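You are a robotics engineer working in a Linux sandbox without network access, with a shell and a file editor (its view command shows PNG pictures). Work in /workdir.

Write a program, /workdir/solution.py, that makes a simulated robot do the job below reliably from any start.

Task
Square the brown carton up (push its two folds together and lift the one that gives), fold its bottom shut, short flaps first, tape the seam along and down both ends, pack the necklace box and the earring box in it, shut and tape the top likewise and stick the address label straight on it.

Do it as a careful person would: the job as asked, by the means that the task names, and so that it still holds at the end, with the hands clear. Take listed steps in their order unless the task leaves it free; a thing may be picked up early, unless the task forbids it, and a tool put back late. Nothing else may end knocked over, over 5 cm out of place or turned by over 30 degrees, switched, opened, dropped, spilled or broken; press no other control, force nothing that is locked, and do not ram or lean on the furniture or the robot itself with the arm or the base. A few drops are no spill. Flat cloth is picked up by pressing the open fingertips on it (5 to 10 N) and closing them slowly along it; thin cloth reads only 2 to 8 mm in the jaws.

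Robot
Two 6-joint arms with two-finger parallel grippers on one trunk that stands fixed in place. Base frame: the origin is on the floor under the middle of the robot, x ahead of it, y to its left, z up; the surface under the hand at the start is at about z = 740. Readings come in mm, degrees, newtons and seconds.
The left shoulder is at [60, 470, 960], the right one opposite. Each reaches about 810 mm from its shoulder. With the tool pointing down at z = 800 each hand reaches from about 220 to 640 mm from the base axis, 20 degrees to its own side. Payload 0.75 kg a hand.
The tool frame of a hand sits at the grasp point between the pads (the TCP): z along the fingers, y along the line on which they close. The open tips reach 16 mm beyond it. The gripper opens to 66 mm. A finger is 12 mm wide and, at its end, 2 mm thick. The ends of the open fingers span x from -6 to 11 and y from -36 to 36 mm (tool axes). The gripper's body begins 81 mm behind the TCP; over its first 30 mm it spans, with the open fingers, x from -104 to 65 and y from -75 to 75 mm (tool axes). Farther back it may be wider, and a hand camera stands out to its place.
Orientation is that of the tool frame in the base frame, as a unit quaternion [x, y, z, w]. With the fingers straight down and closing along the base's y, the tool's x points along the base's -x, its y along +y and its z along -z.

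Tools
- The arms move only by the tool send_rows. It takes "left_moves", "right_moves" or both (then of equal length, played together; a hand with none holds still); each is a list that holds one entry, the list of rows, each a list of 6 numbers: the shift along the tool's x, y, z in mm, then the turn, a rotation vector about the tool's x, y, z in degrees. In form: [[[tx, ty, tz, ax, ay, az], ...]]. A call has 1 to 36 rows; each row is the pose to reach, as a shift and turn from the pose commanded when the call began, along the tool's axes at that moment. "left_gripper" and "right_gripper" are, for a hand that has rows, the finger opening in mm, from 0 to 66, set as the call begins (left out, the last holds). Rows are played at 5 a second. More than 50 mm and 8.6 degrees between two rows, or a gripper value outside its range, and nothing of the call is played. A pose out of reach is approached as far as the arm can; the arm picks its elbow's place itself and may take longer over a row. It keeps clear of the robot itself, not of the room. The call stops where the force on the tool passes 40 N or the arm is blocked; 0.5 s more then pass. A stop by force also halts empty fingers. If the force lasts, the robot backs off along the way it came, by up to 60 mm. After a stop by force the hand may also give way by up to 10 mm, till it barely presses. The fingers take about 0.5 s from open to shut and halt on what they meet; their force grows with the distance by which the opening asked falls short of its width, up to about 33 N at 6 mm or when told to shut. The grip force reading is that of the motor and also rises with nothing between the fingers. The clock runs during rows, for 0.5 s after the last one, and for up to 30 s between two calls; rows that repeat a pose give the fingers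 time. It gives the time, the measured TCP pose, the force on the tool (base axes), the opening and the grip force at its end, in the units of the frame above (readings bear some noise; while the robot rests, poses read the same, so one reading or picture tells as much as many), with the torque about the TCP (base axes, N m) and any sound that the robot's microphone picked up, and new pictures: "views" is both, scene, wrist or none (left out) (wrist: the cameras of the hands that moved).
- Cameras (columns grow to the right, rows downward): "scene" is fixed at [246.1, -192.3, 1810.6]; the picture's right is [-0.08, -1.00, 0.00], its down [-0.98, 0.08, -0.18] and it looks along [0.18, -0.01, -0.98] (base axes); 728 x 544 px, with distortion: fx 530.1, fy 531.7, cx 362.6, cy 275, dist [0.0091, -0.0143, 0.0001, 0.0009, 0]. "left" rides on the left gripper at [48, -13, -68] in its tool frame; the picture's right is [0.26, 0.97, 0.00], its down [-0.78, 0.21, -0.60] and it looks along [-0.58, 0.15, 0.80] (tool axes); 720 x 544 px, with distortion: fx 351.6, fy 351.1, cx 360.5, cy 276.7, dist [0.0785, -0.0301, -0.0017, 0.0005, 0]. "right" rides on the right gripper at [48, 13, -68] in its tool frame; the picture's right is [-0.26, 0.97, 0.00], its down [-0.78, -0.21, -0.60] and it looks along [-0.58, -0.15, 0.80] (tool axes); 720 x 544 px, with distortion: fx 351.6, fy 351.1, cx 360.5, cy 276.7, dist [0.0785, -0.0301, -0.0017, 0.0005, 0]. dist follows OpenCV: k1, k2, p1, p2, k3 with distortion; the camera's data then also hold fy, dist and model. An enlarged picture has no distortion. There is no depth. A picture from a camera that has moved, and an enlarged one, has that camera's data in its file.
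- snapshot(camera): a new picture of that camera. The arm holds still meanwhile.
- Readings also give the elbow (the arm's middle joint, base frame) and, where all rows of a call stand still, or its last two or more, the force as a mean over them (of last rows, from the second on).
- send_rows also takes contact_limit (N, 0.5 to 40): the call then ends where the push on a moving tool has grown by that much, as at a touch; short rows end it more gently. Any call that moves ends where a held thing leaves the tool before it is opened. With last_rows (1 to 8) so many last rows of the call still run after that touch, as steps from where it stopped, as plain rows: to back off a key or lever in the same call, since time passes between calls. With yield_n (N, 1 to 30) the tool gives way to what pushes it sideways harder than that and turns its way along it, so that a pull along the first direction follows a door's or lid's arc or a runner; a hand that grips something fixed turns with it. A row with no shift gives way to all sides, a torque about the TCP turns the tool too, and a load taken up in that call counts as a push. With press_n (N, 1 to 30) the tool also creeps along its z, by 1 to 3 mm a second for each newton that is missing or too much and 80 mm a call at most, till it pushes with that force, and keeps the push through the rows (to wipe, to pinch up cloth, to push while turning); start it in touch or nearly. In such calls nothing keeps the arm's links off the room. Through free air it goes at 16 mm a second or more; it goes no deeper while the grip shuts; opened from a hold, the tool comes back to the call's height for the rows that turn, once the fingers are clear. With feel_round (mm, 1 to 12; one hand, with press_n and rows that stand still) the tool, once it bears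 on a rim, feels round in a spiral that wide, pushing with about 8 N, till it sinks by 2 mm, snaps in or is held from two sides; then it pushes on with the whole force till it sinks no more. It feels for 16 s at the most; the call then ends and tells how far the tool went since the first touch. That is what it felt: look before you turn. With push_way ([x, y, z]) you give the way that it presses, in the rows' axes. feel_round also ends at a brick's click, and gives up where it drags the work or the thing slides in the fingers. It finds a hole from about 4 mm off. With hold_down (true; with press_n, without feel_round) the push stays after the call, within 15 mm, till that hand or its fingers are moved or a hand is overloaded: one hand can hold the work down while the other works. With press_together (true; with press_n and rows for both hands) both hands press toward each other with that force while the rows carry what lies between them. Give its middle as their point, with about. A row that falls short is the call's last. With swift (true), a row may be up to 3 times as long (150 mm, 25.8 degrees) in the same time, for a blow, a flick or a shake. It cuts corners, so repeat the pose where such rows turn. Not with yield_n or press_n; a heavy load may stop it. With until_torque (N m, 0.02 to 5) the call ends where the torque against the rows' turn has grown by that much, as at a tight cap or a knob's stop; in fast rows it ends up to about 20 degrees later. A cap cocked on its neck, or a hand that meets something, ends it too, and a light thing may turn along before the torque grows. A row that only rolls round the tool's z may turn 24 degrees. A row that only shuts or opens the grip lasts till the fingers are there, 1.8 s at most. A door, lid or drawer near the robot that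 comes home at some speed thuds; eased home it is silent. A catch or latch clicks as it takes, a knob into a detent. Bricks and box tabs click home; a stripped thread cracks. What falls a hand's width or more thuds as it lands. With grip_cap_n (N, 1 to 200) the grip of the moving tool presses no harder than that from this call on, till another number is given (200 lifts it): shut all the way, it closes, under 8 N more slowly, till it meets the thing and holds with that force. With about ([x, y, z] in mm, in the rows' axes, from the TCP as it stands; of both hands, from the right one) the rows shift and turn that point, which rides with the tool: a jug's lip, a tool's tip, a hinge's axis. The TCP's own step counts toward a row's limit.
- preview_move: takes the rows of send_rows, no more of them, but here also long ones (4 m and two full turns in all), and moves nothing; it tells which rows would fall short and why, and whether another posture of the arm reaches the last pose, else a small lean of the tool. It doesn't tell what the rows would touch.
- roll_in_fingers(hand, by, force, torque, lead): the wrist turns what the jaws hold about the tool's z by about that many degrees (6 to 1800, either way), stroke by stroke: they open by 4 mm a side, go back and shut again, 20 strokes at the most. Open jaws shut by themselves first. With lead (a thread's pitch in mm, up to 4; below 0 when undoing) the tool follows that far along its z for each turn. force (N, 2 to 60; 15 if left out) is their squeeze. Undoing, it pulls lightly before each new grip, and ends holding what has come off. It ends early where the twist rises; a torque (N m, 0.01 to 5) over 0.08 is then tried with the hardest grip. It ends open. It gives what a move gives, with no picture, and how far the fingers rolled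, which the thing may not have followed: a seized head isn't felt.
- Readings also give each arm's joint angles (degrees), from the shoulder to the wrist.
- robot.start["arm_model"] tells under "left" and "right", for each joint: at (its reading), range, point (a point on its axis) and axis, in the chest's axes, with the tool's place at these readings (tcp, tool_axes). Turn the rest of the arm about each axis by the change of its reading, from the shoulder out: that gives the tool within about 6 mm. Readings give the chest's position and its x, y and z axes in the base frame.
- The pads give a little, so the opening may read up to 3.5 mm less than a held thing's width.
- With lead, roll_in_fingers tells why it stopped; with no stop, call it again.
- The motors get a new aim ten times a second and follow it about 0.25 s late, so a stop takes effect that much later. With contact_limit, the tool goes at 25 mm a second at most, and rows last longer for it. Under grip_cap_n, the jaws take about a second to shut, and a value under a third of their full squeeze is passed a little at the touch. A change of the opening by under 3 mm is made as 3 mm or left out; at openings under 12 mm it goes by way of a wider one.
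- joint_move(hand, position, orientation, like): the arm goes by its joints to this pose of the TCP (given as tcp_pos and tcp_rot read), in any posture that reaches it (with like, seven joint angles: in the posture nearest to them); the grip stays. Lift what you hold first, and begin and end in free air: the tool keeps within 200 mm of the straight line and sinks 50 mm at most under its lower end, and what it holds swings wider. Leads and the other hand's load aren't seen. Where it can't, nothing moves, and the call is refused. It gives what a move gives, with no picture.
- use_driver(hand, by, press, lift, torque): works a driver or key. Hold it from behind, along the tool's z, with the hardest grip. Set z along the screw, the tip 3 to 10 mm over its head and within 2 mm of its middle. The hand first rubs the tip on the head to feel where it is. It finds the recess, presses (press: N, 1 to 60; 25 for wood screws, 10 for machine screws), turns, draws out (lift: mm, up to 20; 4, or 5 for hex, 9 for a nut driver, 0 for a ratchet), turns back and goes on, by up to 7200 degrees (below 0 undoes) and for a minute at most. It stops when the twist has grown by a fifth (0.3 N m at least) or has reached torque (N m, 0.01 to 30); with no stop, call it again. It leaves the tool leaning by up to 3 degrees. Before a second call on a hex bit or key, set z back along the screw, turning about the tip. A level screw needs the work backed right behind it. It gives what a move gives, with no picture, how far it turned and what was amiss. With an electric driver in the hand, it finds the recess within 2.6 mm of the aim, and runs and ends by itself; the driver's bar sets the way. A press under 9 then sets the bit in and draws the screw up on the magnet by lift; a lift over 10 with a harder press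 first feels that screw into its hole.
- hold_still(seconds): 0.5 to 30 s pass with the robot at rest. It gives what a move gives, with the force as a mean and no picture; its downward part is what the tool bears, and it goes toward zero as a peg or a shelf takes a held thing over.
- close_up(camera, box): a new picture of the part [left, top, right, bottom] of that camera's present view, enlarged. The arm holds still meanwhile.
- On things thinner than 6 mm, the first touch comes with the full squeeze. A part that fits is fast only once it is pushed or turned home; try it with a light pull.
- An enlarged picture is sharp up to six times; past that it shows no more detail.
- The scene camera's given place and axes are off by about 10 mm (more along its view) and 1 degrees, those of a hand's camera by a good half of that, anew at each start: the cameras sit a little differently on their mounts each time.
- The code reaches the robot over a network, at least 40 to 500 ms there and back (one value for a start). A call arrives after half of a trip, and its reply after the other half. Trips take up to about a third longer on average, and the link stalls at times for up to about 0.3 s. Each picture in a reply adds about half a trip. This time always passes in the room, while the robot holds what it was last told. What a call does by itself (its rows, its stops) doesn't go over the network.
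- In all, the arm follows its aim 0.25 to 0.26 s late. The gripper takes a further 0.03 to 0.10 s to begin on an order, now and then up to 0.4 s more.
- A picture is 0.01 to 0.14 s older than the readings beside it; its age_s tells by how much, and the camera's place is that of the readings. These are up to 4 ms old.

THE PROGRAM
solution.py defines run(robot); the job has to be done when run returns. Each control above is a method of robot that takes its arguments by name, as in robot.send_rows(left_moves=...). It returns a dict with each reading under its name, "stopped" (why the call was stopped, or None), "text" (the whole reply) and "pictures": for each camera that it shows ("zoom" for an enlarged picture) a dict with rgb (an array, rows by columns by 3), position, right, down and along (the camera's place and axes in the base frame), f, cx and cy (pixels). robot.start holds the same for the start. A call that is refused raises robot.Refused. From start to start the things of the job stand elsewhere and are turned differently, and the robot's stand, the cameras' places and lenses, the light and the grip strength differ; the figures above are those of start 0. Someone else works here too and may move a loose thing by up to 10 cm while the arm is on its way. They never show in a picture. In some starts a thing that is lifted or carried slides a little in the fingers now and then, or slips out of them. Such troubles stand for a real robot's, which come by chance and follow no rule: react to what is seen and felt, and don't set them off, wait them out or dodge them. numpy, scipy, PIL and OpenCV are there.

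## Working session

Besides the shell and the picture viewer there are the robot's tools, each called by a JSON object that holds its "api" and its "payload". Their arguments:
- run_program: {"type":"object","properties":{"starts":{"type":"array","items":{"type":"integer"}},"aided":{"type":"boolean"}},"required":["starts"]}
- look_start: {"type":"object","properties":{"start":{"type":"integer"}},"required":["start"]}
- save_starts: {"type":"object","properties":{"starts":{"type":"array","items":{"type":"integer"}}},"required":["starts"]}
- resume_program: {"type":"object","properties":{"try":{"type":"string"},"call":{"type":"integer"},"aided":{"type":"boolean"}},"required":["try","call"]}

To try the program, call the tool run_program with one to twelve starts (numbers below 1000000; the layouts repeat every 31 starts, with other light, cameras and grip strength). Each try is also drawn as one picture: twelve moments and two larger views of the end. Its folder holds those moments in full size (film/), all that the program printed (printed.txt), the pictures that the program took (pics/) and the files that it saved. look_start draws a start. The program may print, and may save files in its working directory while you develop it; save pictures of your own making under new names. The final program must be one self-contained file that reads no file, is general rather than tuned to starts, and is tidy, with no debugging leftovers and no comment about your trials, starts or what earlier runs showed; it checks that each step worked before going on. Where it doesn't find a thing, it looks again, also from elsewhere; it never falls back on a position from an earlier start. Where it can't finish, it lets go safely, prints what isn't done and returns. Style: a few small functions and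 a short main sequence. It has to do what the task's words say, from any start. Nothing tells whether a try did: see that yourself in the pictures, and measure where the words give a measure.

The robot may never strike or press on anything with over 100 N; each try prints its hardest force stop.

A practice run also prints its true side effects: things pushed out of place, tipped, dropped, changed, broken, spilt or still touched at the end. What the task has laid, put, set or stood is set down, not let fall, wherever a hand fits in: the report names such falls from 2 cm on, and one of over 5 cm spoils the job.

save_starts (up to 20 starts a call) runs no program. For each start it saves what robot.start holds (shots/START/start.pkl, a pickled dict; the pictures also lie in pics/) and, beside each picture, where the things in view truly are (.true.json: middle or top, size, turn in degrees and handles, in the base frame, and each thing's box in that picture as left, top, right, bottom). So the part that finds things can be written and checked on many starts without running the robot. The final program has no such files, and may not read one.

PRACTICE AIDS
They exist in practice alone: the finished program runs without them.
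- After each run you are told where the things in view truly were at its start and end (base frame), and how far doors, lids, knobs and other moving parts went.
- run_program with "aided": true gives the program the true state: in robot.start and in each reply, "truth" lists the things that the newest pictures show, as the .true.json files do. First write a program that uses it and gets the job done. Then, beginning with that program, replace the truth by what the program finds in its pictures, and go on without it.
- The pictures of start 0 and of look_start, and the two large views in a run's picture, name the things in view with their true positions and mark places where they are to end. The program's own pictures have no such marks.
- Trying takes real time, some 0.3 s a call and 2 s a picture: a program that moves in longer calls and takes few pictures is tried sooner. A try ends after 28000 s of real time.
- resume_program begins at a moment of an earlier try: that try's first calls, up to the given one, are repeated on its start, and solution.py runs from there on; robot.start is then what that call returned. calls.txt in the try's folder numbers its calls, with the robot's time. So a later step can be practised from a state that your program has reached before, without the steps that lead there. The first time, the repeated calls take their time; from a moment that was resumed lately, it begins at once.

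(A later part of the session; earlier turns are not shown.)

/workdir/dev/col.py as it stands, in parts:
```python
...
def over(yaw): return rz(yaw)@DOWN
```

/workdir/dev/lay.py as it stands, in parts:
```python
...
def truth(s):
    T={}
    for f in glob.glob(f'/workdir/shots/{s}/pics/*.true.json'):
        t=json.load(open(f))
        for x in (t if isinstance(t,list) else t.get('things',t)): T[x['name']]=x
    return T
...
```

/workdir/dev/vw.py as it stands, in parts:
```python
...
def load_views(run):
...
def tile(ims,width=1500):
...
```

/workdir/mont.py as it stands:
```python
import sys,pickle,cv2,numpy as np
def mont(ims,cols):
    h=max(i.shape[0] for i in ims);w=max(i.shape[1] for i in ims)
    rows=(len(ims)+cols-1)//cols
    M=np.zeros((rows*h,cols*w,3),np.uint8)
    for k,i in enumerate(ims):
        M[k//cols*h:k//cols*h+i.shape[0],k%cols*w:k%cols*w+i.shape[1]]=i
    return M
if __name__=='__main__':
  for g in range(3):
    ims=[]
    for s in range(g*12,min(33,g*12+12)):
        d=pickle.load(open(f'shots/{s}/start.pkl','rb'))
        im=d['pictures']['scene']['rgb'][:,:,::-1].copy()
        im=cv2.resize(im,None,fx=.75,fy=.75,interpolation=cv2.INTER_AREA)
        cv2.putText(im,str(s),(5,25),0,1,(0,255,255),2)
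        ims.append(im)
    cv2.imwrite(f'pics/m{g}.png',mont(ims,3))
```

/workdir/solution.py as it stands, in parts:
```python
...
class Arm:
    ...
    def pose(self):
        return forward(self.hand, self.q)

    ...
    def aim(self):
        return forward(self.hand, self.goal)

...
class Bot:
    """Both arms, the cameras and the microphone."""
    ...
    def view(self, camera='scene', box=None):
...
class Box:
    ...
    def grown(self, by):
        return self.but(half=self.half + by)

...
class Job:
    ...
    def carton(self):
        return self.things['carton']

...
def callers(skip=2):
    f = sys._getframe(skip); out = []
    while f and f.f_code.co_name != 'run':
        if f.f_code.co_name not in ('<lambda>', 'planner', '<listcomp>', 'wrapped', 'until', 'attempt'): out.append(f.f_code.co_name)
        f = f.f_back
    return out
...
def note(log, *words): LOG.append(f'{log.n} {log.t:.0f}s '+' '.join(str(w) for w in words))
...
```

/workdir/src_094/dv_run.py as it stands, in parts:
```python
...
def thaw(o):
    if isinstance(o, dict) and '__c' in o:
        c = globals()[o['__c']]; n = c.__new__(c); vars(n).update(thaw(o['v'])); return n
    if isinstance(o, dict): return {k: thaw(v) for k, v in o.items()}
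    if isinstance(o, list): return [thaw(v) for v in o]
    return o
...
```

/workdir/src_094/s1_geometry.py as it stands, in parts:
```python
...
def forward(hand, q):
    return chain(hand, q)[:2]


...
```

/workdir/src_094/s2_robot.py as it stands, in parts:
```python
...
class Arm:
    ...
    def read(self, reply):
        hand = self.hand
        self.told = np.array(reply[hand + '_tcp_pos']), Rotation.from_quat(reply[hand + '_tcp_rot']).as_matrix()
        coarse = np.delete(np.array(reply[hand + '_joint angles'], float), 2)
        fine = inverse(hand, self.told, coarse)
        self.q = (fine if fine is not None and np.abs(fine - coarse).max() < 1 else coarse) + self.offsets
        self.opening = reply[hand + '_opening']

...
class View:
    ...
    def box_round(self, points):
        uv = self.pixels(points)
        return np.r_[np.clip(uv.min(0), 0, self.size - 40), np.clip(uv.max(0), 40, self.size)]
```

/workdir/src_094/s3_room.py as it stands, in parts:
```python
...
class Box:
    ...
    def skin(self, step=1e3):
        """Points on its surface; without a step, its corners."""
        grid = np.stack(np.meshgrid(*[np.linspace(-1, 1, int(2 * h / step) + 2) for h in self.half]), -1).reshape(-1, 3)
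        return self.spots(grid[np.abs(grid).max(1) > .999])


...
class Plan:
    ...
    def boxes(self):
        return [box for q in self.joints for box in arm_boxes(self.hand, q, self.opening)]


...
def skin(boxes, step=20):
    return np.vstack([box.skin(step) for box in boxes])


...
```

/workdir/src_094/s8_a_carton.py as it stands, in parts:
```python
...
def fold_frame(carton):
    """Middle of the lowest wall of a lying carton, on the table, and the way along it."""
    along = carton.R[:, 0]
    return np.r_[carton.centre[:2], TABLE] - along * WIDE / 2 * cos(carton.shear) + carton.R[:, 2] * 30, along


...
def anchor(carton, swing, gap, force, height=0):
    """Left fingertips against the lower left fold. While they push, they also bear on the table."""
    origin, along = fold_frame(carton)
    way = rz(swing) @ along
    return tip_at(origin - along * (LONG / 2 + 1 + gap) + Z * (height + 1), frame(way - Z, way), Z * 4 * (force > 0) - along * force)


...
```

```bash
cd /workdir; W=220 ./lg 094_start12 60 330 xxx | head -120
```

```text
63 F9 search<survey [466 -197 -117] q0.42 s2.6 rls err [-2.8 0.9 -0.2] yaw 0.4 tilt 0 flaps [0,0,0,0]/[-,-,-,-]
63 edges 292 292
63 == 1 make room
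63 DRAG_GUN
63 plan drag_gun r 27 (1,0)
67 F10 e<drag_gun tape g [609 -475 -1] q0.36 s2.1 rls err [-13 16.7 4.7]
78 F11 find<release_gun tape g [549 -614 3] q0.51 s1.7 rl err [-8.5 15.9 3.2]
79 PICK_ITEM necklace box
79 plan best l 20 (180,0,16)
83 F12 e<pick_item neckla [399 145 33] q0.78 s2.5 rls err [2.1 -2.8 -0.8]
88 F13 pick_item<clear_the_way neckla [399 145 33] q0.76 s2.1 rls err [2.1 -3.1 -1.3]
91 SET_ITEM_DOWN
91 plan set_item_down l 15 ()
102 F14 l<set_item_down neckla [406 231 -45] q0.73 s2 rs err [-3.4 -10.6 0 ]
102 == 2 square the up
102 DRAG_FLAT
102 plan drag_flat l 0 (-150,30,50,90)
102 plan drag_flat r 23 (110,-30,90,-90)
107 F15 e<drag_flat [467 -200 -117] q0.36 s1 rls err [-1.2 -1.7 -0.3] yaw 0.2 tilt 0 shear 2/2 flaps [0,0,0,0]/[0,0,0,0]
117 F16 l<drag_flat [456 -269 -91] q0.37 s2.2 rls err [-4.7 -0.4 -0.2] yaw 0.2 tilt 0 flaps [0,0,0,0]/[-,-,-,-]
117 SQUARE_UP
117 plan square_up l 7 (0,)
117 plan square_up r 20 ()
124 F17 e<square_up [460 -270 -91] q0.36 s2 rls err [-0.8 -0.8 -0.1] yaw 0.2 tilt 0 shear 2/2 flaps [0,0,0,0]/[0,0,0,0]
124 MOVED tape gun [548.5 -614.1 3.2] [557,-630,769] 0 0
139 sq 15 (4,16) 2 [466,-181,742] give -22.4 felt 0.9 -4.3 le[-10.2 -8.6 3.4] re[-5.9 13.4 -1.2]
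141 sq 31 (8,16) 2 [466,-181,742] give -17.5 felt 0.9 -4.3 le[-8.4 -8.6 5 ] re[-3.3 7.9 -1.1]
150 sq 15 (4,18) 2 [469,-182,742] give -24.9 felt 0.9 -4.3 le[-11.9 -10.2 2.6] re[-7.2 14.4 -1.4]
152 sq 31 (8,18) 2 [469,-182,742] give -15.9 felt 0.9 -4.3 le[-9.1 -8.9 3.3] re[-3.4 6.2 -2.3]
161 sq 15 (4,20) 2 [471,-181,742] give -26.7 felt 0.9 -4.3 le[-13.2 -11.7 3.3] re[-4.5 15.4 2 ]
163 sq 31 (8,20) 2 [471,-181,742] give -17.8 felt 0.9 -4.3 le[-10.2 -9.3 3 ] re[-4 8.2 -0.7]
172 sq 15 (4,20) 2 [474,-179,742] give -28.9 felt 0.9 -4.3 le[-12 -11.5 5.1] re[-6.2 17 -0.9]
174 sq 31 (8,20) 2 [474,-179,742] give -19.1 felt 0.9 -4.3 le[-10.1 -9.5 4.2] re[-3.6 8.8 -1.7]
176 TROUBLE Trouble('the does not open') ['square_carton:2304','square_up:1672']
179 views 73 {'brown carton': ([474,-179,742],-96,0),'necklace box': ([409,242,755],-135,0),'earring box': ([541,213,757],-92,0)}
179 RECOVER
191 F18 find<recover [461 -254 -96] q0.38 s2.3 rls err [-4.2 -0.3 -0.2] yaw -0.5 tilt 0 flaps [0,0,0,0]/[-,-,-,-]
192 F19 find<recover tape g [556 -625 14] q0.83 s0.1 l no truth
197 F22 search<find tape g [457 -577 -169] q0.26 s0.5 ll no truth
197 plan peer r 30 (0,-150)
202 F24 search<find tape g [547 -631 1] q0.67 s1 rl err [-9.9 -1.3 1.3]
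203 F25 find<find_item earrin [537 203 -2] q0.62 s1 s err [-3.5 -10.4 -0.2]
203 packed earring box False (array([-472.8,10.9,-26.3]),-86,0)
204 F26 find<find_item neckla [408 236 -45] q0.90 s1 s err [-1.3 -6 0 ]
204 packed necklace box False (array([-486.6,8.9,108.1]),51,0)
204 DRAG_FLAT
204 plan drag_flat l 2 (-150,30,50,-90)
204 plan drag_flat r 24 (110,-30,90,-90)
209 F27 e<drag_flat [465 -254 -96] q0.37 s1.2 rls err [-0.8 -0.6 -0.1] yaw -0.5 tilt 0 shear 2/2 flaps [0,0,0,0]/[0,0,0,0]
219 F28 l<drag_flat [459 -269 -91] q0.37 s2.2 rls err [-4 -0.6 -0.2] yaw 0.2 tilt 0 flaps [0,0,0,0]/[-,-,-,-]
219 SQUARE_UP
219 plan square_up l 7 (0,)
219 plan square_up r 20 ()
225 F29 e<square_up [463 -269 -91] q0.38 s2 rls err [-0.7 -1.1 -0.1] yaw 0 tilt 0 shear 2/2 flaps [0,0,0,0]/[0,0,0,0]
238 sq 15 (4,16) 2 [468,-182,742] give -21.4 felt 8.4 -4.2 le[-10.4 -9.1 2 ] re[-6 12.2 0.1]
240 sq 31 (8,16) 2 [468,-182,742] give -16.7 felt 8.4 -4.2 le[-9 -8.2 1.9] re[-3 8.9 0.9]
249 sq 15 (4,18) 2 [468,-180,742] give -24.9 felt 8.4 -4.2 le[-12.1 -12.2 3 ] re[-3.2 13.2 3.1]
251 sq 31 (8,18) 2 [468,-180,742] give -15.9 felt 8.4 -4.2 le[-9.3 -8.5 1.2] re[-2.1 7.6 -0.5]
258 sq 15 (4,20) 2 [469,-179,742] give -28.4 felt 8.4 -4.2 le[-15 -12.6 2.5] re[-5.9 15.9 0.2]
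260 sq 31 (8,20) 2 [469,-179,742] give -18.9 felt 8.4 -4.2 le[-10.2 -9.7 2.3] re[-2.9 9.4 0.2]
266 sq 15 (4,20) 2 [469,-178,742] give -26.8 felt 8.4 -4.2 le[-12.8 -11.1 3 ] re[-4.8 15.6 -0.5]
268 sq 31 (8,20) 2 [469,-178,742] give -19.5 felt 8.4 -4.2 le[-9.6 -8.9 2.9] re[-4.1 10 -2.2]
270 TROUBLE Trouble('the does not open') ['square_carton:2304','square_up:1672']
273 views 108 {'brown carton': ([469,-178,742],-94,0),'necklace box': ([409,242,755],-135,0),'earring box': ([541,213,757],-92,0)}
273 RECOVER
284 F30 find<recover [460 -253 -94] q0.36 s2.3 rls err [-4.3 -0.6 -0.2] yaw 0.4 tilt 0 flaps [0,0,0,0]/[-,-,-,-]
285 F31 find<recover tape g [556 -629 11] q0.77 s0.1 l no truth
289 F33 search<find tape g [555 -628 12] q0.80 s0.2 l no truth
289 plan peer r 30 (0,-150)
294 F35 search<find tape g [547 -632 1] q0.68 s1 rl err [-9.9 -1.7 1.1]
295 F36 find<find_item earrin [537 203 -2] q0.64 s1 s err [-3.5 -10.1 -0.2]
295 packed earring box False (array([-470.5,10.9,-51.8]),-88,0)
296 F37 find<find_item neckla [408 236 -45] q0.90 s1 s err [-1.1 -6 0 ]
296 packed necklace box False (array([-491.3,8.9,81.8]),49,0)
296 DRAG_FLAT
296 plan drag_flat l 2 (-150,30,50,-90)
296 plan drag_flat r 24 (110,-30,90,0)
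301 F38 e<drag_flat [463 -253 -94] q0.34 s1.3 rls err [-1 -0.4 -0.1] yaw 0.3 tilt 0 shear 2/2 flaps [0,0,0,0]/[0,0,0,0]
311 F39 l<drag_flat [463 -264 -92] q0.36 s2.3 rls err [-1 -0.7 -0.2] yaw -0 tilt 0 flaps [0,0,0,0]/[-,-,-,-]
311 SQUARE_UP
311 plan square_up l 7 (0,)
311 plan square_up r 20 ()
317 F40 e<square_up [463 -264 -92] q0.37 s2 rls err [-1.2 -1.1 -0.1] yaw -0 tilt 0 shear 2/2 flaps [0,0,0,0]/[0,0,0,0]
```

```bash
cd /workdir; ls runs/094_start12/pics | sed -n '60,80p'; sed -n '122,142p' runs/094_start12/calls.txt | cut -c1-200; cat dev/vw.py | head -70; cat dev/cp.py
```

```text
059_zoom.png
060_scene.json
060_scene.png
061_left.json
061_left.png
062_right.json
062_right.png
063_zoom.json
063_zoom.png
064_zoom.json
064_zoom.png
065_scene.json
065_scene.png
066_left.json
066_left.png
067_right.json
067_right.png
068_zoom.json
068_zoom.png
069_zoom.json
069_zoom.png
122 215.6 s close_up
123 215.7 s close_up
124 215.8 s close_up
125 220.0 s send_rows
126 220.9 s send_rows
127 222.0 s send_rows
128 222.9 s send_rows
129 224.1 s send_rows
130 227.3 s send_rows
131 228.3 s send_rows
132 229.3 s send_rows
133 230.3 s send_rows
134 231.2 s send_rows
135 232.2 s send_rows
136 233.8 s send_rows
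137 235.4 s send_rows
138 239.6 s send_rows
139 239.7 s snapshot
140 241.5 s send_rows
141 241.6 s snapshot
142 244.0 s send_rows
import sys,glob,pickle,cv2
sys.path.insert(0,'/workdir')
from mont import mont
import re,json
for f in sorted(glob.glob('/workdir/src/s[0-9]_*.py')): exec(compile(open(f).read(),f,'exec'))
np.set_printoptions(precision=1, suppress=True, linewidth=200)
def load_views(run):
    d=glob.glob(f'/workdir/runs/{run}')[0]; L=pickle.load(open(d+'/views.pkl','rb'))
    fs=sorted(glob.glob(d+'/pics/*.png'),key=lambda f:int(f.split('/')[-1].split('_')[0]))
    fs=[f for f in fs if not f.split('/')[-1].startswith('000')][-len(L):] if len(L) else []
    out=[]
    for f,s in zip(fs,L):
        v=View.__new__(View); vars(v).update(s); v.file=f; v.rgb=np.ascontiguousarray(cv2.imread(f)[...,::-1]); out.append(v)
        j=json.load(open(f[:-4]+'.json')) if not hasattr(v,'lens') else None
        if j is None: v.K=np.array([[v.focal[0],0,v.middle[0]],[0,v.focal[1],v.middle[1]],Z])
        else: v.lens=np.array(j.get('dist',np.zeros(5)),float)
        v.rgb=cv2.undistort(v.rgb,v.K,v.lens)
        assert f.endswith(('zoom' if v.zoom else v.camera)+'.png'),(f,v.camera)
    return out
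def draw(v,lines=(),dots=None,sc=1,gain=1,text=None,col=(255,255,0)):
    im=cv2.convertScaleAbs(cv2.resize(v.rgb[...,::-1],None,fx=sc,fy=sc,interpolation=cv2.INTER_AREA if sc<1 else cv2.INTER_CUBIC),alpha=gain)
    for L in lines:
        uv=(v.pixels(np.array(L,float))+.5)*sc-.5
        if np.abs(uv).max()<5e3: cv2.polylines(im,[np.round(uv*8).astype(np.int32)],False,col,1,cv2.LINE_AA,3)
    if dots is not None:
        for u in np.round((v.pixels(dots)+.5)*sc-.5).astype(int): cv2.circle(im,tuple(int(x) for x in u),1,col,-1)
    if text is not None: cv2.putText(im,str(text),(4,16),0,.55,(0,255,255),2)
    return im
def save(ims,cols): cv2.imwrite('/workdir/pics/a.png',mont(ims,cols))
def all_truth(views):
    T={}
    for v in views: T.update(v.truth)
    return T
def over(v,thing,sc=1,crop=True,gain=1,pad=15):
    pts,kinds,w=thing.sketch().marks(v,thing.place); P=pts[kinds<DIRECTIONS]
    im=cv2.convertScaleAbs(cv2.resize(v.rgb[...,::-1],None,fx=sc,fy=sc,interpolation=cv2.INTER_AREA if sc<1 else cv2.INTER_CUBIC),alpha=gain)
    uv=np.round((v.pixels(P)+.5)*sc-.5).astype(int); ok=(uv>=0).all(1)&(uv<im.shape[1::-1]).all(1)
    for u in uv[ok]: cv2.rectangle(im,(int(u[0]),int(u[1])),(int(u[0])+1,int(u[1])+1),(255,255,0),-1)
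    if crop and ok.any(): lo=np.maximum(uv[ok].min(0)-pad,0); hi=uv[ok].max(0)+pad; im=im[lo[1]:hi[1],lo[0]:hi[0]]
    return im
def tile(ims,width=1500):
    rows=[[]]
    for im in ims:
        if sum(i.shape[1]+4 for i in rows[-1])+im.shape[1]>width and rows[-1]: rows.append([])
        rows[-1].append(im)
    out=np.zeros((sum(max(i.shape[0] for i in r)+4 for r in rows),max(sum(i.shape[1]+4 for i in r) for r in rows),3),np.uint8); y=0
    for r in rows:
        x=0
        for i in r: out[y:y+i.shape[0],x:x+i.shape[1]]=i; x+=i.shape[1]+4
        y+=max(i.shape[0] for i in r)+4
    cv2.imwrite('/workdir/pics/a.png',out)
def thaw(o):
    if isinstance(o, dict) and '__c' in o:
        c = globals()[o['__c']]; n = c.__new__(c); vars(n).update(thaw(o['v'])); return n
    if isinstance(o, dict): return {k: thaw(v) for k, v in o.items()}
    if isinstance(o, list): return [thaw(v) for v in o]
    return o
_V={}
def get_fit(run,k):
    if run not in _V: _V.clear(); _V[run]=load_views(run),pickle.load(open(f'/workdir/runs/{run}/fits.pkl','rb'))
    V,F=_V[run]; idx,g,r,reach,turn,who=F[k]
    return [V[i] for i in idx if i>=0],thaw(g),thaw(r)
def show_fit(run,ks,sc=.7,thing=None,width=1500):
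    ims=[]
    for k in ks:
        vs,g,r=get_fit(run,k); ims+=[over(v,thing or r,sc,gain=1.2) for v in vs]
    tile(ims,width)
exec(open('/workdir/dev/vw.py').read())
def load_job(run,call):
    cps=pickle.load(open(f'/workdir/runs/{run}/cps.pkl','rb')); k=max(k for k in cps if k<=call); step,name,j,b=cps[k]
    job=Job.__new__(Job); vars(job).update(thaw(j)); job.bot=Bot.__new__(Bot); vars(job.bot).update(thaw(b)); job.bot.left,job.bot.right=job.bot.arms.values()
    print('checkpoint',k,name); return job
def why(hand,pose,opening,job,*without):
    for q in postures(hand,*pose[:2]):
        out={n:round(clearances(hand,q,opening,t.boxes(),None,True).min()) for n,t in job.things.items() if n not in without}
        print(q.round(),'margin',round(joint_margin(q)),out,'fixed',clearances(hand,q,opening,job.fixed,None,True).round())
    if not postures(hand,*pose[:2]): print('out of reach', norm(pose[0]-pose[1][:,2]*HAND-shoulder(hand)))
```

```bash
cd /workdir; cat src/dv_run.py; cat src/s1_geometry.py
```

```text
# ---- DEV RUNNER
import sys
def freeze(o):
    if isinstance(o, (Box, Arm, View)): return {'__c': type(o).__name__, 'v': {k: freeze(v) for k, v in vars(o).items() if k != 'rgb'}}
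    if isinstance(o, dict): return {k: freeze(v) for k, v in o.items()}
    if isinstance(o, list): return [freeze(v) for v in o]
    return copy.deepcopy(o)
def thaw(o):
    if isinstance(o, dict) and '__c' in o:
        c = globals()[o['__c']]; n = c.__new__(c); vars(n).update(thaw(o['v'])); return n
    if isinstance(o, dict): return {k: thaw(v) for k, v in o.items()}
    if isinstance(o, list): return [thaw(v) for v in o]
    return o
CPS = {}
def checkpoint(job, name):
    log = job.bot.robot
    CPS[log.n] = (log.step, name, freeze({k: v for k, v in vars(job).items() if k != 'bot'}), freeze({k: v for k, v in vars(job.bot).items() if k not in ('robot', 'left', 'right')}))
def restore(job, run, call):
    cps = pickle.load(open(f'/workdir/runs/{run}/cps.pkl', 'rb')); step, name, j, b = cps[max(k for k in cps if k <= call)]
    vars(job).update(thaw(j)); vars(job.bot).update(thaw(b)); job.bot.left, job.bot.right = job.bot.arms.values()
    log = job.bot.robot; log.n = call
    r = log.start if 'left_tcp_pos' in log.start else log.hold_still(seconds=.5)
    for a in job.bot.arms.values(): a.read(r)
    if call not in cps:
        for h in SIDE: job.bot.jump(h)
    return step
TNAME = {'label': 'address label', 'label feeder': 'address label', 'tape gun': 'red tape gun', 'carton': 'brown carton'}
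def versus(thing, T):
    t = T.get(TNAME.get(thing.name, thing.name))
    if thing.name != 'carton':
        if t is None: return 'no truth'
        d = thing.place-np.r_[t['centre'][:2], t['yaw']+90*(thing.name != 'tape gun')]; d[2] = wrap(d[2], 180)
        return f'err {d}' + (f" tilt {t['tilt']}" if t['tilt'] else '')
    walls = [thing.at(*thing.wall(s)[0]) for s in range(4)]
    ds = [min((walls[s]-T[n]['centre'] for s in ss), key=norm) for n, ss in (('brown carton', (1, 3)), ('back wall', (1, 3)), ('left wall', (0, 2)), ('right wall', (0, 2))) if n in T]
    up = ['-']*4
    for n, f in T.items():
        if n.endswith('flap'):
            s, e = min(((s, e) for s in range(4) for e in (1, -1)), key=lambda k: norm(thing.at(*thing.flap(k[0], 0, k[1])[0])-f['pivot']))
            if e == 1: up[s] = round(f['now'])
    return (f"err {np.mean(ds, 0) if ds else ''} yaw {wrap(thing.yaw-t['yaw'], 180) if t else 99:.1f} tilt {t and t['tilt']} shear {thing.shear}/{T.get('left wall', {}).get('now')}"
            f" flaps {[a if a is None else round(a) for a in thing.upper]}/{up}").replace("'", '')
def callers(skip=2):
    f = sys._getframe(skip); out = []
    while f and f.f_code.co_name != 'run':
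        if f.f_code.co_name not in ('<lambda>', 'planner', '<listcomp>', 'wrapped', 'until', 'attempt'): out.append(f.f_code.co_name)
        f = f.f_back
    return out
LOG = []
def note(log, *words): LOG.append(f'{log.n} {log.t:.0f}s '+' '.join(str(w) for w in words))
_judge, _measure, _plan, _best_fit = judge, Job.measure, Plan.__init__, best_fit
FITS = []; MOVED = {}
def judge(evidences, sketch, place):
    global JUDGED; JUDGED = _judge(evidences, sketch, place); return JUDGED
def best_fit(evidences, guesses, reach, turn):
    r = _best_fit(evidences, guesses, reach, turn); FITS.append(([e.view.index for e in evidences], freeze(list(guesses)), freeze(r), reach, turn, callers())); return r
def _logged_measure(self, *guesses):
    log = self.bot.robot; first = len(log.views)
    try: return _measure(self, *guesses)
    finally:
        T = {}
        for v in log.views[first:]: T.update(v['truth'])
        th = thaw(FITS[-1][2])
        note(log, f'  F{len(FITS)-1}', '<'.join(callers()[:2]), th.name[:6], th.place.round(), 'q%.2f s%.1f' % JUDGED, ''.join(v['camera'][0] for v in log.views[first:]), versus(th, T))
        for o in self.things.values():
            t = T.get(TNAME.get(o.name, o.name))
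            if t and o.name not in ('carton', 'label feeder', th.name) and norm(o.centre[:2]-t['centre'][:2]) > 18 and MOVED.get(o.name) != t['centre']:
                MOVED[o.name] = t['centre']; note(log, '  MOVED', o.name, o.place, t['centre'], t['yaw'], t['tilt'])
Job.measure = _logged_measure
def _logged_plan(self, *a, **k):
    _plan(self, *a, **k)
    note(THE_LOG, '    plan', next(c for c in callers() if c not in ('engage', 'push_plan', 'fold_plan')), self.hand[0], round(self.score), str(tuple(np.round(x).astype(int).tolist() for x in self.key if not isinstance(x, Box))).replace(' ', ''))
Plan.__init__ = _logged_plan
def wrapped(name):
    f = globals()[name]
    def wrapped(job, *a, **k):
        checkpoint(job, name); note(job.bot.robot, name.upper(), *[x for x in a if isinstance(x, (int, str))]); return f(job, *a, **k)
    wrapped.__name__ = name; globals()[name] = wrapped
for _n in 'drag_flat square_up stand_up carry slide_shut turn_over fold_short_flaps crimp spread_long_flaps shut_long_flaps hold_flaps drag_gun flip_gun pick_item set_item_down tape_far_half tape_near_half put_gun_down bare_ends peel_label lay_label press_label recover'.split(): wrapped(_n)
_roll = roll
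def roll(job, *s, **k):
    r = _roll(job, *s, **k)
    if any(len(x) > 4 for x in s): note(job.bot.robot, '    roll', s[-1][:2], 'rips', r, 'e', job.carton.R.T@(job.bot.right.pose[0]-job.bot.right.aim[0]), 'op', job.bot.right.opening)
    return r
_seat = see_gun_seat
def see_gun_seat(job):
    log = job.bot.robot; arm = job.bot.right
    try: _seat(job)
    finally:
        t = log.truth.get('red tape gun'); g = arm.held.moved(*arm.pose); d = arm.held.seen_from(GUN_HELD.centre, GUN_HELD.R)
        note(log, '  seat', d.centre, 'turn %.1f' % heading(d.R[[0, 2], 0]), 'q%.2f s%.1f' % JUDGED, t and f"err in gun {g.R.T@(g.centre-t['centre'])} truth {t['yaw']} {t['tilt']} {t['foot_top_z']}")
        FITS[-1] = (FITS[-1][0], freeze([GUN_HELD.moved(*arm.pose)]), freeze(g), 0, 0, ['seat']); LOG[-1] += f' F{len(FITS)-1}'
_taped, _packed, _attempt, _settle = is_taped, find_item, attempt, Bot.settle
def is_taped(carton, views, middle, along):
    r = _taped(carton, views, middle, along); note(THE_LOG, '    taped', middle, r, 'view', views[-1].index); return r
def find_item(job, item):
    _packed(job, item); log = job.bot.robot; t = log.truth.get(item.name)
    note(log, '    packed', item.name, item.name in job.packed, t and (job.carton.R.T@(t['centre']-job.carton.centre), round(wrap(t['yaw']+90-job.carton.yaw, 180)), t['tilt']))
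def settle(self, hand, *a):
    _settle(self, hand, *a); arm = self.arms[hand]
    if isinstance(arm.held, Label):
        l = arm.held.moved(*arm.pose); THE_JOB.look_at(l); t = self.robot.truth.get('address label')
        note(self.robot, '    label at', l.centre, round(l.yaw), 'view', len(self.robot.views)-1, t and (t['centre'], t['yaw'], t['tilt'], t['foot_top_z']))
Bot.settle = settle
def loud(f):
    def wrapped(job):
        try: return f(job)
        except Exception as e:
            log = job.bot.robot; where = [f'{x.name}:{x.lineno}' for x in traceback.extract_tb(e.__traceback__) if x.name not in ('wrapped', '<lambda>', 'until')]
            note(log, 'TROUBLE', repr(e), where); print(f'  call {log.n}', [w.split(':')[0] for w in where][-4:])
            if not isinstance(e, Trouble): traceback.print_exc()
            for cam in ('scene', 'left', 'right'): job.bot.view(cam)
            note(log, '  views', len(log.views)-3, {k: (t['centre'], t['yaw'], t['tilt']) for k, t in getattr(log, 'last', {}).items() if k in ('red tape gun', 'necklace box', 'earring box', 'brown carton')})
            raise
    return wrapped
recover = loud(recover)
def run(robot):
    global THE_LOG, THE_JOB
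    log = THE_LOG = Log(robot); job = THE_JOB = Job(log); first = restore(job, *RESUME) if RESUME else 0; t0 = time.time()
    try:
        for log.step in range(first, LAST):
            what, step = STEPS[log.step]; log.tag = what; checkpoint(job, what); note(log, '==', log.step, what)
            attempt(job, loud(step), 1+RECOVER)
            if log.step == 0: note(log, 'edges', job.front, job.left_edge)
        checkpoint(job, 'end'); print('ALL STEPS RAN')
    except Exception as e:
        print('FAILED', log.step, what, repr(e))
    finally:
        import resource
        print('calls', log.n, 'robot s', round(log.t), 'real s', round(time.time()-t0), 'cpu', round(time.process_time()), 'MB', resource.getrusage(0).ru_maxrss//1024)
        dump_views(log); pickle.dump(CPS, open('cps.pkl', 'wb')); pickle.dump(FITS, open('fits.pkl', 'wb')); open('log.txt', 'w').write('\n'.join(LOG)+'\n')
"""Square a flat carton, tape its bottom, pack two boxes, tape its top and label it.

Lengths are in mm, angles in degrees, forces in newtons. A pose is (position, rotation matrix) in the base frame.
"""
import copy
import itertools
from contextlib import suppress
from functools import partial, reduce

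import cv2
import numpy as np
from scipy.optimize import least_squares
from scipy.spatial.transform import Rotation

X, Y, Z = np.eye(3)
TABLE = 740


class Trouble(Exception):
    """A step can't go on as planned."""


class NoWay(Trouble):
    """An arm can't reach a pose, or not without touching something."""


class Dropped(Trouble):
    """What a hand held has left its fingers."""


class Lost(Trouble):
    """A thing isn't where or how it was expected."""


# ---------------------------------------------------------------- geometry

def sin(deg):
    return np.sin(np.radians(deg))


def cos(deg):
    return np.cos(np.radians(deg))


def wrap(deg, period=360):
    return (deg + period / 2) % period - period / 2


def lack(have, need):
    return max(0, need - have)


def norm(v):
    return np.linalg.norm(v)


def unit(v):
    return np.asarray(v, float) / norm(v)


def heading(v):
    return np.degrees(np.arctan2(v[1], v[0]))


def cross(a, b):
    return np.array([a[1] * b[2] - a[2] * b[1], a[2] * b[0] - a[0] * b[2], a[0] * b[1] - a[1] * b[0]])


def rx(deg):
    c, s = cos(deg), sin(deg)
    return np.array([[1, 0, 0], [0, c, -s], [0, s, c]])


def ry(deg):
    c, s = cos(deg), sin(deg)
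    return np.array([[c, 0, s], [0, 1, 0], [-s, 0, c]])


def rz(deg):
    c, s = cos(deg), sin(deg)
    return np.array([[c, -s, 0], [s, c, 0], [0, 0, 1]])


def frame(z, y):
    """Axes with this z, and a y as near to the given one as can be."""
    z = unit(z)
    y = unit(y - z * np.dot(y, z))
    return np.column_stack([cross(y, z), y, z])


def angle_between(A, B):
    return np.degrees(np.arccos(np.clip((np.sum(A * B) - 1) / 2, -1, 1)))


def turn_between(A, B):
    return Rotation.from_matrix(A.T @ B).as_rotvec()


def between(a, b, t):
    return a[0] + (b[0] - a[0]) * t, a[1] @ Rotation.from_rotvec(turn_between(a[1], b[1]) * t).as_matrix()


def shifted(pose, by):
    return pose[0] + by, *pose[1:]


def wrench(force, lever):
    return np.r_[force, cross(lever, force) / 1000]


DOWN = frame(-Z, Y)


def aimed(bearing, dip, roll=0):
    """A tool that points along the bearing and dips. Without roll it closes level and its motor is on top."""
    return rz(bearing) @ ry(dip - 90) @ DOWN @ rz(roll)


def tip_at(point, R, force=np.zeros(3), side=0):
    """Pose that puts the fingertips' end at the point, with the load of a force that acts on them there."""
    lever = R @ [4, side, 16]
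    return point - lever, R, wrench(force, lever)


# ---------------------------------------------------------------- the arms' kinematics

SIDE = {'left': 1, 'right': -1}
UPPER_ARM, FOREARM, HAND = 305.9, 300.0, 199.8
LOWEST, HIGHEST = np.array([[-175., -104, 2, -175, -105, -175], [175, 70, 178, 175, 126, 175]])
FLANGE = ry(90)


def other(hand):
    return 'left' if hand == 'right' else 'right'


def shoulder(hand):
    return np.array([60., 470 * SIDE[hand], 960])


def chain(hand, q):
    """The tool's pose, the joints' axes and a point on each."""
    s, base = SIDE[hand], shoulder(hand)
    turret = rz(-s * q[0])
    elbow = base + turret @ ry(q[1] - 78.75)[:, 0] * UPPER_ARM
    fore = turret @ ry(q[1] + q[2] - 90)
    wrist = elbow + fore[:, 0] * FOREARM
    fork = fore @ rx(-s * q[3])
    R = fork @ ry(q[4]) @ rx(-s * q[5]) @ FLANGE
    axes = np.array([-s * Z, turret[:, 1], turret[:, 1], -s * fore[:, 0], fork[:, 1], -s * R[:, 2]])
    return wrist + R[:, 2] * HAND, R, axes, np.array([base, base, elbow, wrist, wrist, wrist])


def forward(hand, q):
    return chain(hand, q)[:2]


def postures(hand, p, R):
    """The joint angles that reach a pose, with the wrist bent either way."""
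    s = SIDE[hand]
    w = p - R[:, 2] * HAND - shoulder(hand)
    d = norm(w)
    if not 20 < d < UPPER_ARM + FOREARM - .5:
        return []
    bearing, rise = heading(w), np.degrees(np.arcsin(w[2] / d))
    upper = rise + np.degrees(np.arccos((UPPER_ARM ** 2 + d * d - FOREARM ** 2) / (2 * UPPER_ARM * d)))
    fore = rise - np.degrees(np.arccos((FOREARM ** 2 + d * d - UPPER_ARM ** 2) / (2 * FOREARM * d)))
    M = (rz(bearing) @ ry(-fore)).T @ R @ FLANGE.T
    a, b, c = heading([-M[2, 0], M[1, 0]]), np.degrees(np.arccos(np.clip(M[0, 0], -1, 1))), heading([M[0, 2], M[0, 1]])
    arm = [-s * bearing, 78.75 - upper, 11.25 + upper - fore]
    return [np.array(arm + [wrap(-s * (a + k)), sign * b, wrap(-s * (c + k))]) for k, sign in ((0, 1), (180, -1))]


def inverse(hand, pose, near):
    return min(postures(hand, *pose[:2]), key=lambda q: np.abs(q - near).sum(), default=None)


def overstretch(hand, pose, need):
    """How much the elbow's bend lacks of the need. Near a straight elbow, forces read far too high."""
    return lack(min((q[2] for q in postures(hand, *pose[:2])), default=0), need)


def joint_margin(q):
    return -99 if q is None else min((q - LOWEST).min(), (HIGHEST - q).min(), q[2] - 12)


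SAG = np.array([0, -.22, -.11, -.67, -.66, 0])
GIVE = np.array([.18, .18, .2, .75, .75, 2.3])
FRICTION, LOAD_FRICTION = np.array([[.17, .49, .12, .14, .17, .15], [0, .09, .09, 0, 0, 0]])


def joint_lag(hand, q, way, load):
    """How far the soft joints must be told beyond q, given the way they last moved and the load on the tool."""
    p, R, axes, points = chain(hand, q)
    _, _, elbow, wrist = points[:4]
    masses = ((.8, (points[0] + elbow) / 2, 2), (.3, elbow * .7 + wrist * .3, 3), (.4, elbow * .2 + wrist * .8, 4),
              (.15, wrist + R[:, 2] * 50, 5), (.55, p - R @ [10, 0, 105], 6))
    own = np.zeros(6)
    for mass, place, count in masses:
        own[:count] += mass * .00981 * (np.cross(place - points, -Z) * axes).sum(1)[:count]
    extra = np.cross(axes, p - points) @ load[:3] / 1000 + axes @ load[3:]
    return SAG * own - GIVE * extra + way * (FRICTION + LOAD_FRICTION * np.abs(own + extra))
```

```bash
cd /workdir; cat > /tmp/a.py <<'E'
exec(open('/workdir/dev/cp.py').read())
V=load_views('094_start12')
F=pickle.load(open('runs/094_start12/fits.pkl','rb'))
idx=F[17][0]; print(idx)
r=thaw(F[17][2])
ims=[over(V[i],r,.8,gain=1.3) for i in idx]
i0=max(idx)
for i in range(i0+1,i0+3):
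    v=V[i]; print(i,v.camera,v.truth.get('brown carton'),{h:(forward(h,q)[0],forward(h,q)[0]+forward(h,q)[1]@[4,0,16]) for h,(q,o) in v.arms.items()})
    b=v.box_round(skin(r.boxes(),1e3)).astype(int)
    im=v.rgb[...,::-1][max(0,b[1]-30):b[3]+30,max(0,b[0]-40):b[2]+40]
    ims.append(cv2.resize(im,None,fx=2.6,fy=2.6,interpolation=cv2.INTER_CUBIC))
print(V[idx[0]].truth.get('brown carton'))
print(r.centre,r.yaw,fold_frame(r), anchor(r,0,0,0)[0])
tile(ims,1500)
E
python3 /tmp/a.py
```

```text
[62, 63, 64]
65 scene {'name': 'brown carton', 'centre': [466.0, -181.0, 742.0], 'size': [210.0, 101.0, 4.0], 'yaw': -93.0, 'tilt': 0, 'foot_top_z': [740.0, 743.0]} {'left': (array([418.6, -85.7, 756.7]), array([422.3, -97.2, 745.4])), 'right': (array([ 426.3, -408.9,  806.1]), array([ 421.8, -401.1,  792.2]))}
66 scene {'name': 'brown carton', 'centre': [466.0, -181.0, 742.0], 'size': [210.0, 101.0, 4.0], 'yaw': -93.0, 'tilt': 0, 'foot_top_z': [740.0, 743.0]} {'left': (array([420.4, -85.7, 758.3]), array([424. , -97.3, 747.1])), 'right': (array([ 429.2, -398. ,  844.6]), array([ 424.9, -390.4,  830.6]))}
{'name': 'brown carton', 'centre': [462.0, -194.0, 742.0], 'size': [210.0, 101.0, 4.0], 'yaw': -91.0, 'tilt': 0, 'foot_top_z': [740.0, 743.0]}
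[ 460.2 -269.8  746.1] -90.75634679187722 (array([ 431.2, -194.4,  740. ]), array([-0., -1.,  0.])) [428.8 -77.1 752.3]
```

View /workdir/pics/a.png

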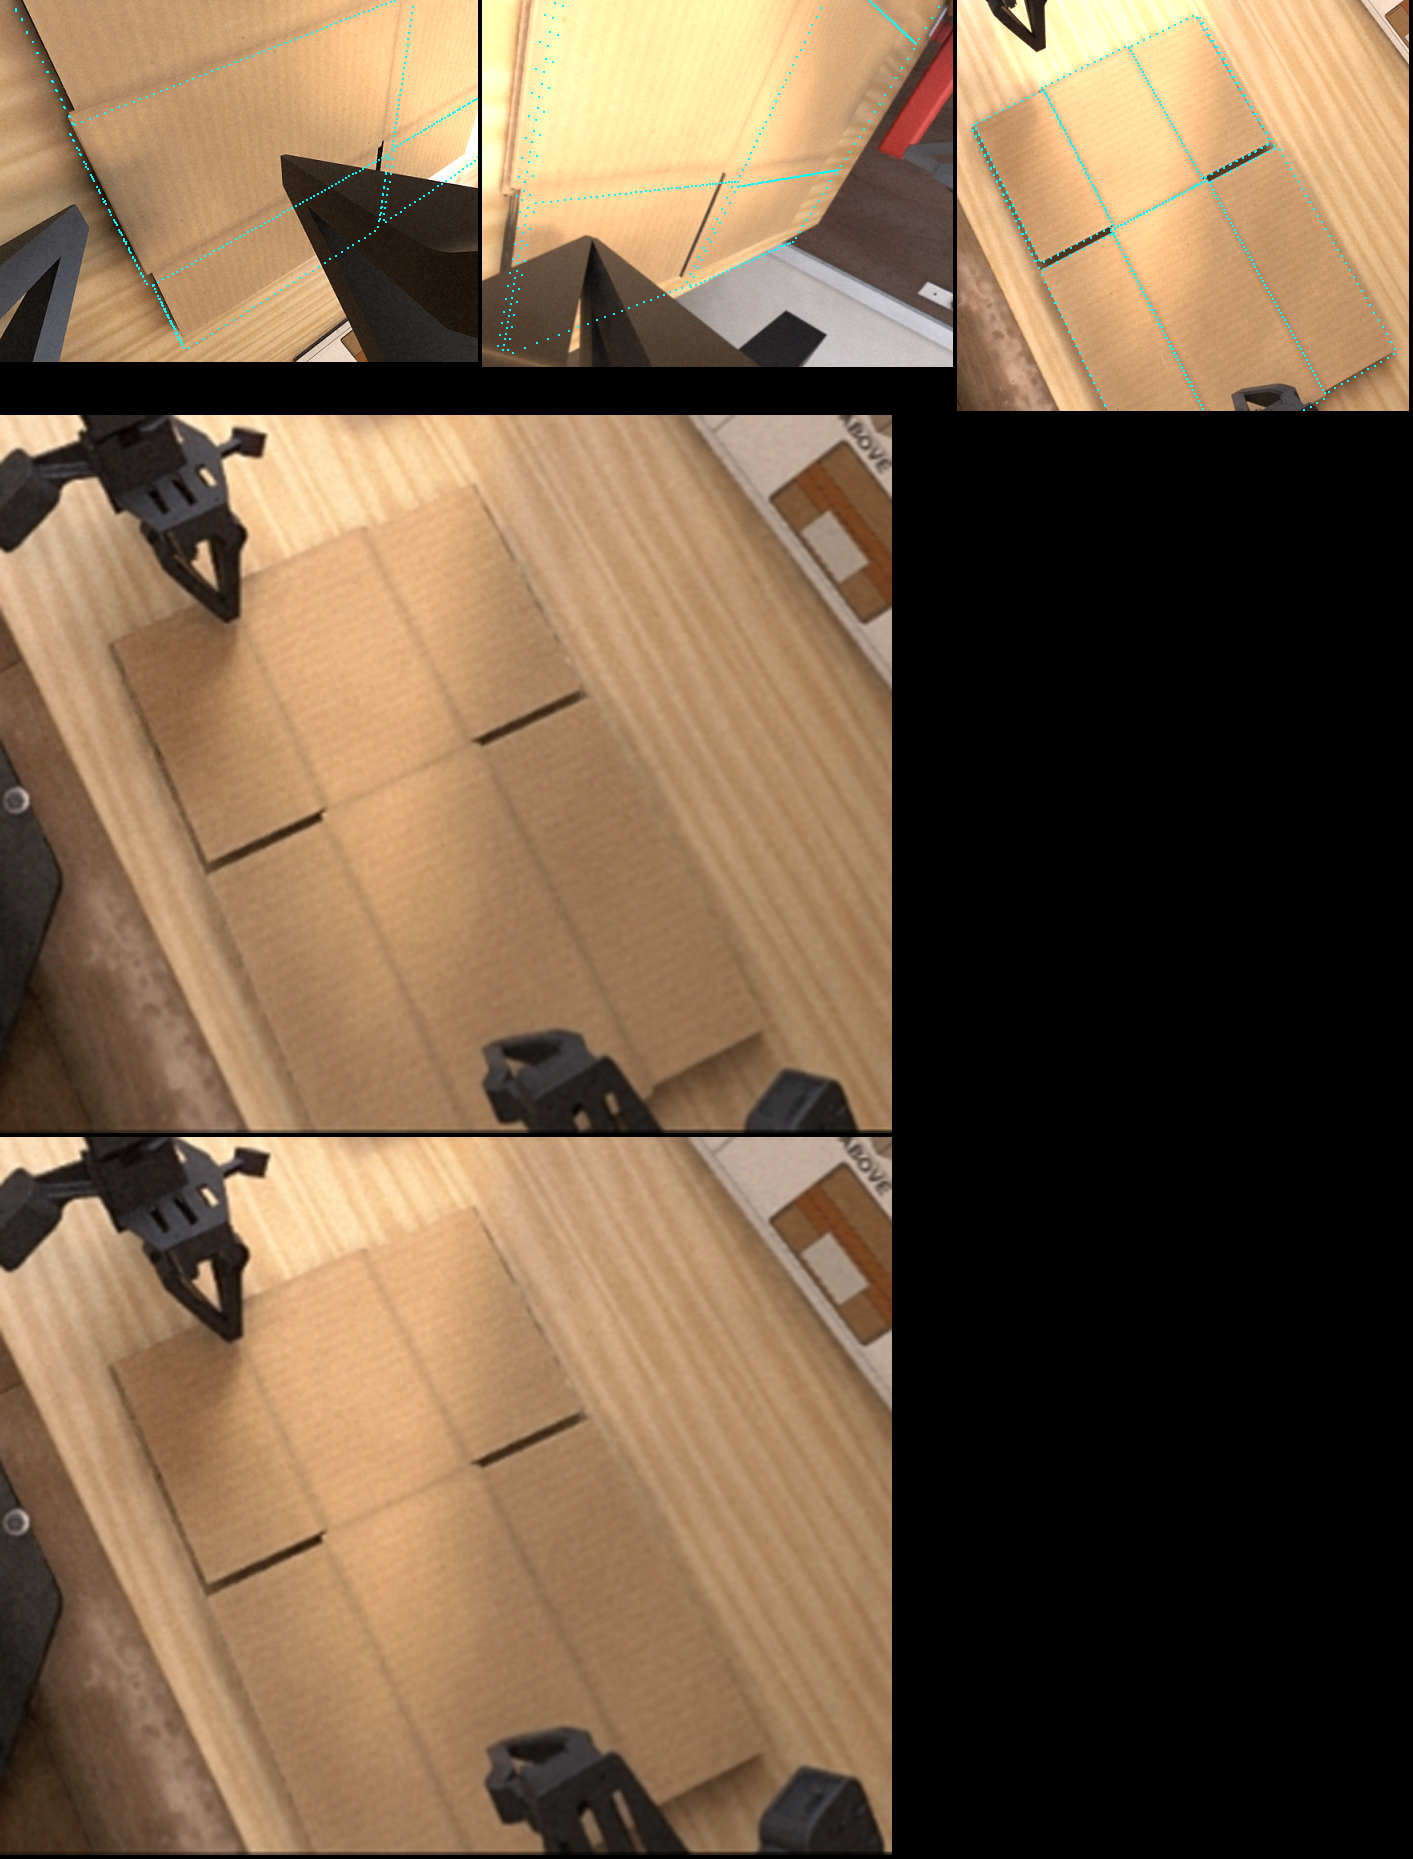

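```bash
cd /workdir; cat > /tmp/a.py <<'E'
exec(open('/workdir/dev/cp.py').read())
V=load_views('094_start24')
F=pickle.load(open('runs/094_start24/fits.pkl','rb'))
idx=F[14][0]; print(idx)
r=thaw(F[14][2])
ims=[over(V[i],r,.6,gain=1.1) for i in idx]
i0=max(idx)
for i in range(i0+1,i0+3):
    v=V[i]; print(i,v.camera,v.truth.get('brown carton'),{h:(forward(h,q)[0]+forward(h,q)[1]@[4,0,16],q) for h,(q,o) in v.arms.items()})
    b=v.box_round(skin(r.boxes(),1e3)).astype(int)
    im=v.rgb[...,::-1][max(0,b[1]-30):b[3]+30,max(0,b[0]-60):b[2]+40]
    ims.append(cv2.resize(im,None,fx=2,fy=2,interpolation=cv2.INTER_CUBIC))
print(V[idx[0]].truth.get('brown carton'))
print(r.centre,r.yaw,fold_frame(r), anchor(r,0,0,0)[0])
for k in (16,17,18):
    print(k,V[F[k][0][0]].truth.get('brown carton') or V[F[k][0][-1]].truth.get('brown carton'))
tile(ims,1500)
E
python3 /tmp/a.py; sed -n '100,137p' runs/094_start24/calls.txt | tr '\n' ';'
```

```text
[55, 56, 57]
58 scene {'name': 'brown carton', 'centre': [425.0, -117.0, 748.0], 'size': [210.0, 101.0, 4.0], 'yaw': -79.0, 'tilt': 3, 'foot_top_z': [740.0, 756.0]} {'left': (array([376.2, -25.1, 741.2]), array([ 50.4,  46.1,  94.6, -84.6, -20.7, -27.4])), 'right': (array([ 435.2, -345.6,  800.1]), array([  3.9,  26.2, 108.7,  34.5,  54.1, -28.8]))}
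59 scene {'name': 'brown carton', 'centre': [426.0, -117.0, 744.0], 'size': [210.0, 101.0, 4.0], 'yaw': -79.0, 'tilt': 1, 'foot_top_z': [740.0, 748.0]} {'left': (array([377.1, -25.6, 741.9]), array([ 50.3,  46.1,  94.6, -83.9, -20.7, -28.1])), 'right': (array([ 432.7, -330.9,  837. ]), array([  6.2,  21.1, 108.1,  32.8,  57.4, -23.7]))}
None
[ 438.1 -196.1  746.1] -79.66909827855372 (array([ 395.1, -127.8,  740. ]), array([ 0.2, -1. ,  0. ])) [370.2 -13.1 752.3]
16 {'name': 'brown carton', 'centre': [402.0, -21.0, 742.0], 'size': [210.0, 101.0, 4.0], 'yaw': -81.0, 'tilt': 0, 'foot_top_z': [740.0, 743.0]}
17 {'name': 'brown carton', 'centre': [402.0, -21.0, 742.0], 'size': [210.0, 101.0, 4.0], 'yaw': -81.0, 'tilt': 0, 'foot_top_z': [740.0, 743.0]}
18 {'name': 'brown carton', 'centre': [388.0, 69.0, 742.0], 'size': [210.0, 101.0, 4.0], 'yaw': -89.0, 'tilt': 0, 'foot_top_z': [740.0, 743.0]}
100 206.6 s close_up;101 210.7 s send_rows;102 211.8 s send_rows;103 212.7 s send_rows;104 213.8 s send_rows;105 214.8 s send_rows;106 216.1 s send_rows;107 219.4 s send_rows;108 220.5 s send_rows;109 221.5 s send_rows;110 222.6 s send_rows;111 223.8 s send_rows;112 225.6 s send_rows;113 226.8 s send_rows;114 227.9 s send_rows;115 229.1 s send_rows;116 230.4 s send_rows;117 234.8 s send_rows;118 235.0 s snapshot;119 237.1 s send_rows;120 237.3 s snapshot;121 241.8 s send_rows;122 243.5 s send_rows;123 246.8 s send_rows;124 251.6 s send_rows;125 257.3 s hold_still;126 260.4 s send_rows;127 261.9 s send_rows;128 263.4 s send_rows;129 270.6 s send_rows;130 274.1 s send_rows;131 274.4 s close_up;132 274.7 s close_up;133 275.1 s close_up;134 279.4 s close_up;135 279.8 s close_up;136 280.1 s close_up;137 287.0 s send_rows;
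```

View /workdir/pics/a.png

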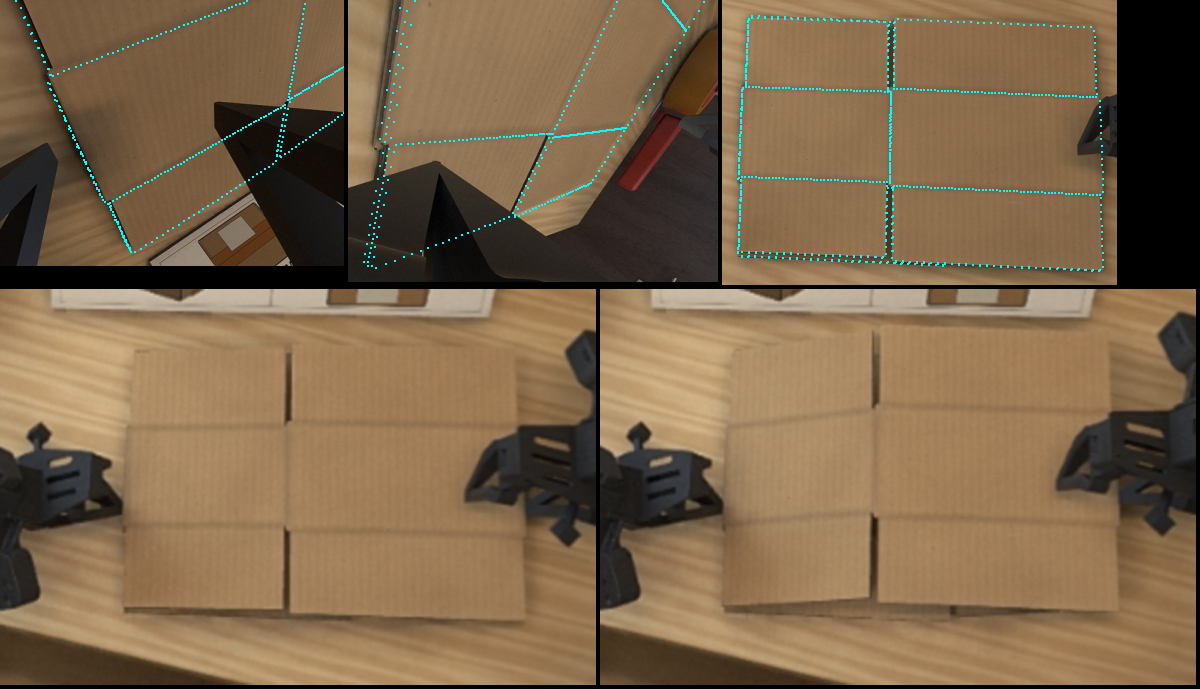

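```bash
cd /workdir; cat mkr; cat > src/dv_c1.py <<'E'
_lift = lift_fold
def lift_fold(bot, left, right, angles, *a):
    for part in ([angles] if angles[-1] < 35 else [[x] for x in angles]):
        _lift(bot, left, right, part, *a); peek(bot, part[-1])
def peek(bot, tag):
    v = bot.whole_views['scene']; bot.view('scene', v.box_round(skin(THE_JOB.carton.grown(70).skin()[None] and [THE_JOB.carton.grown(110)]))) if 0 else bot.view('scene', v.box_round(THE_JOB.carton.grown(90).skin()))
    T = bot.robot.last; w = T.get('left wall') or T.get('right wall') or {}; c = T.get('brown carton') or T.get('back wall') or {}
    note(bot.robot, '    sq', tag, w.get('now'), c.get('name'), c.get('centre'), c.get('tilt'), c.get('yaw'), 'view', len(bot.robot.views)-1,
         *(f'{h[0]}e{a.pose[0]-a.aim[0]}' for h, a in bot.arms.items()))
_go = Bot.go
def go(self, hand, *poses, **k):
    _go(self, hand, *poses, **k); a = self.arms[hand]
    who = callers()[0]
    if who == 'feel_table': note(self.robot, '    feel', hand, 'aim', round((a.aim[0]+a.aim[1]@[4,0,16])[2],1), 'is', a.pose[0]+a.pose[1]@[4,0,16], 'dq', (a.q-a.goal).round(2).tolist())
    if who == 'square_up': peek(self, 'go '+hand)
Bot.go = go
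_sq = square_up
def square_up(job):
    try: _sq(job)
    finally: raise SystemError('enough')
E
cp src/dv_c1.py /tmp/; LAST=3 RECOVER=0 EXTRA=c1 ./mkr 094_start24 95; tail -5 solution.py
```

```text
#!/bin/sh
# ./mkr [RUN CALL] ; env LAST, RECOVER
cd /workdir; R=None; [ -n "$1" ] && R="('$1', $2)"
(cat src/s[0-9]_*.py src/dv_hooks.py src/dv_run.py; echo "RESUME = $R; LAST = ${LAST:-len(STEPS)}; RECOVER = ${RECOVER:-2}"; [ -n "$EXTRA" ] && cat src/dv_$EXTRA.py) > solution.py; python3 -m py_compile solution.py
Bot.go = go
_sq = square_up
def square_up(job):
    try: _sq(job)
    finally: raise SystemError('enough')
```

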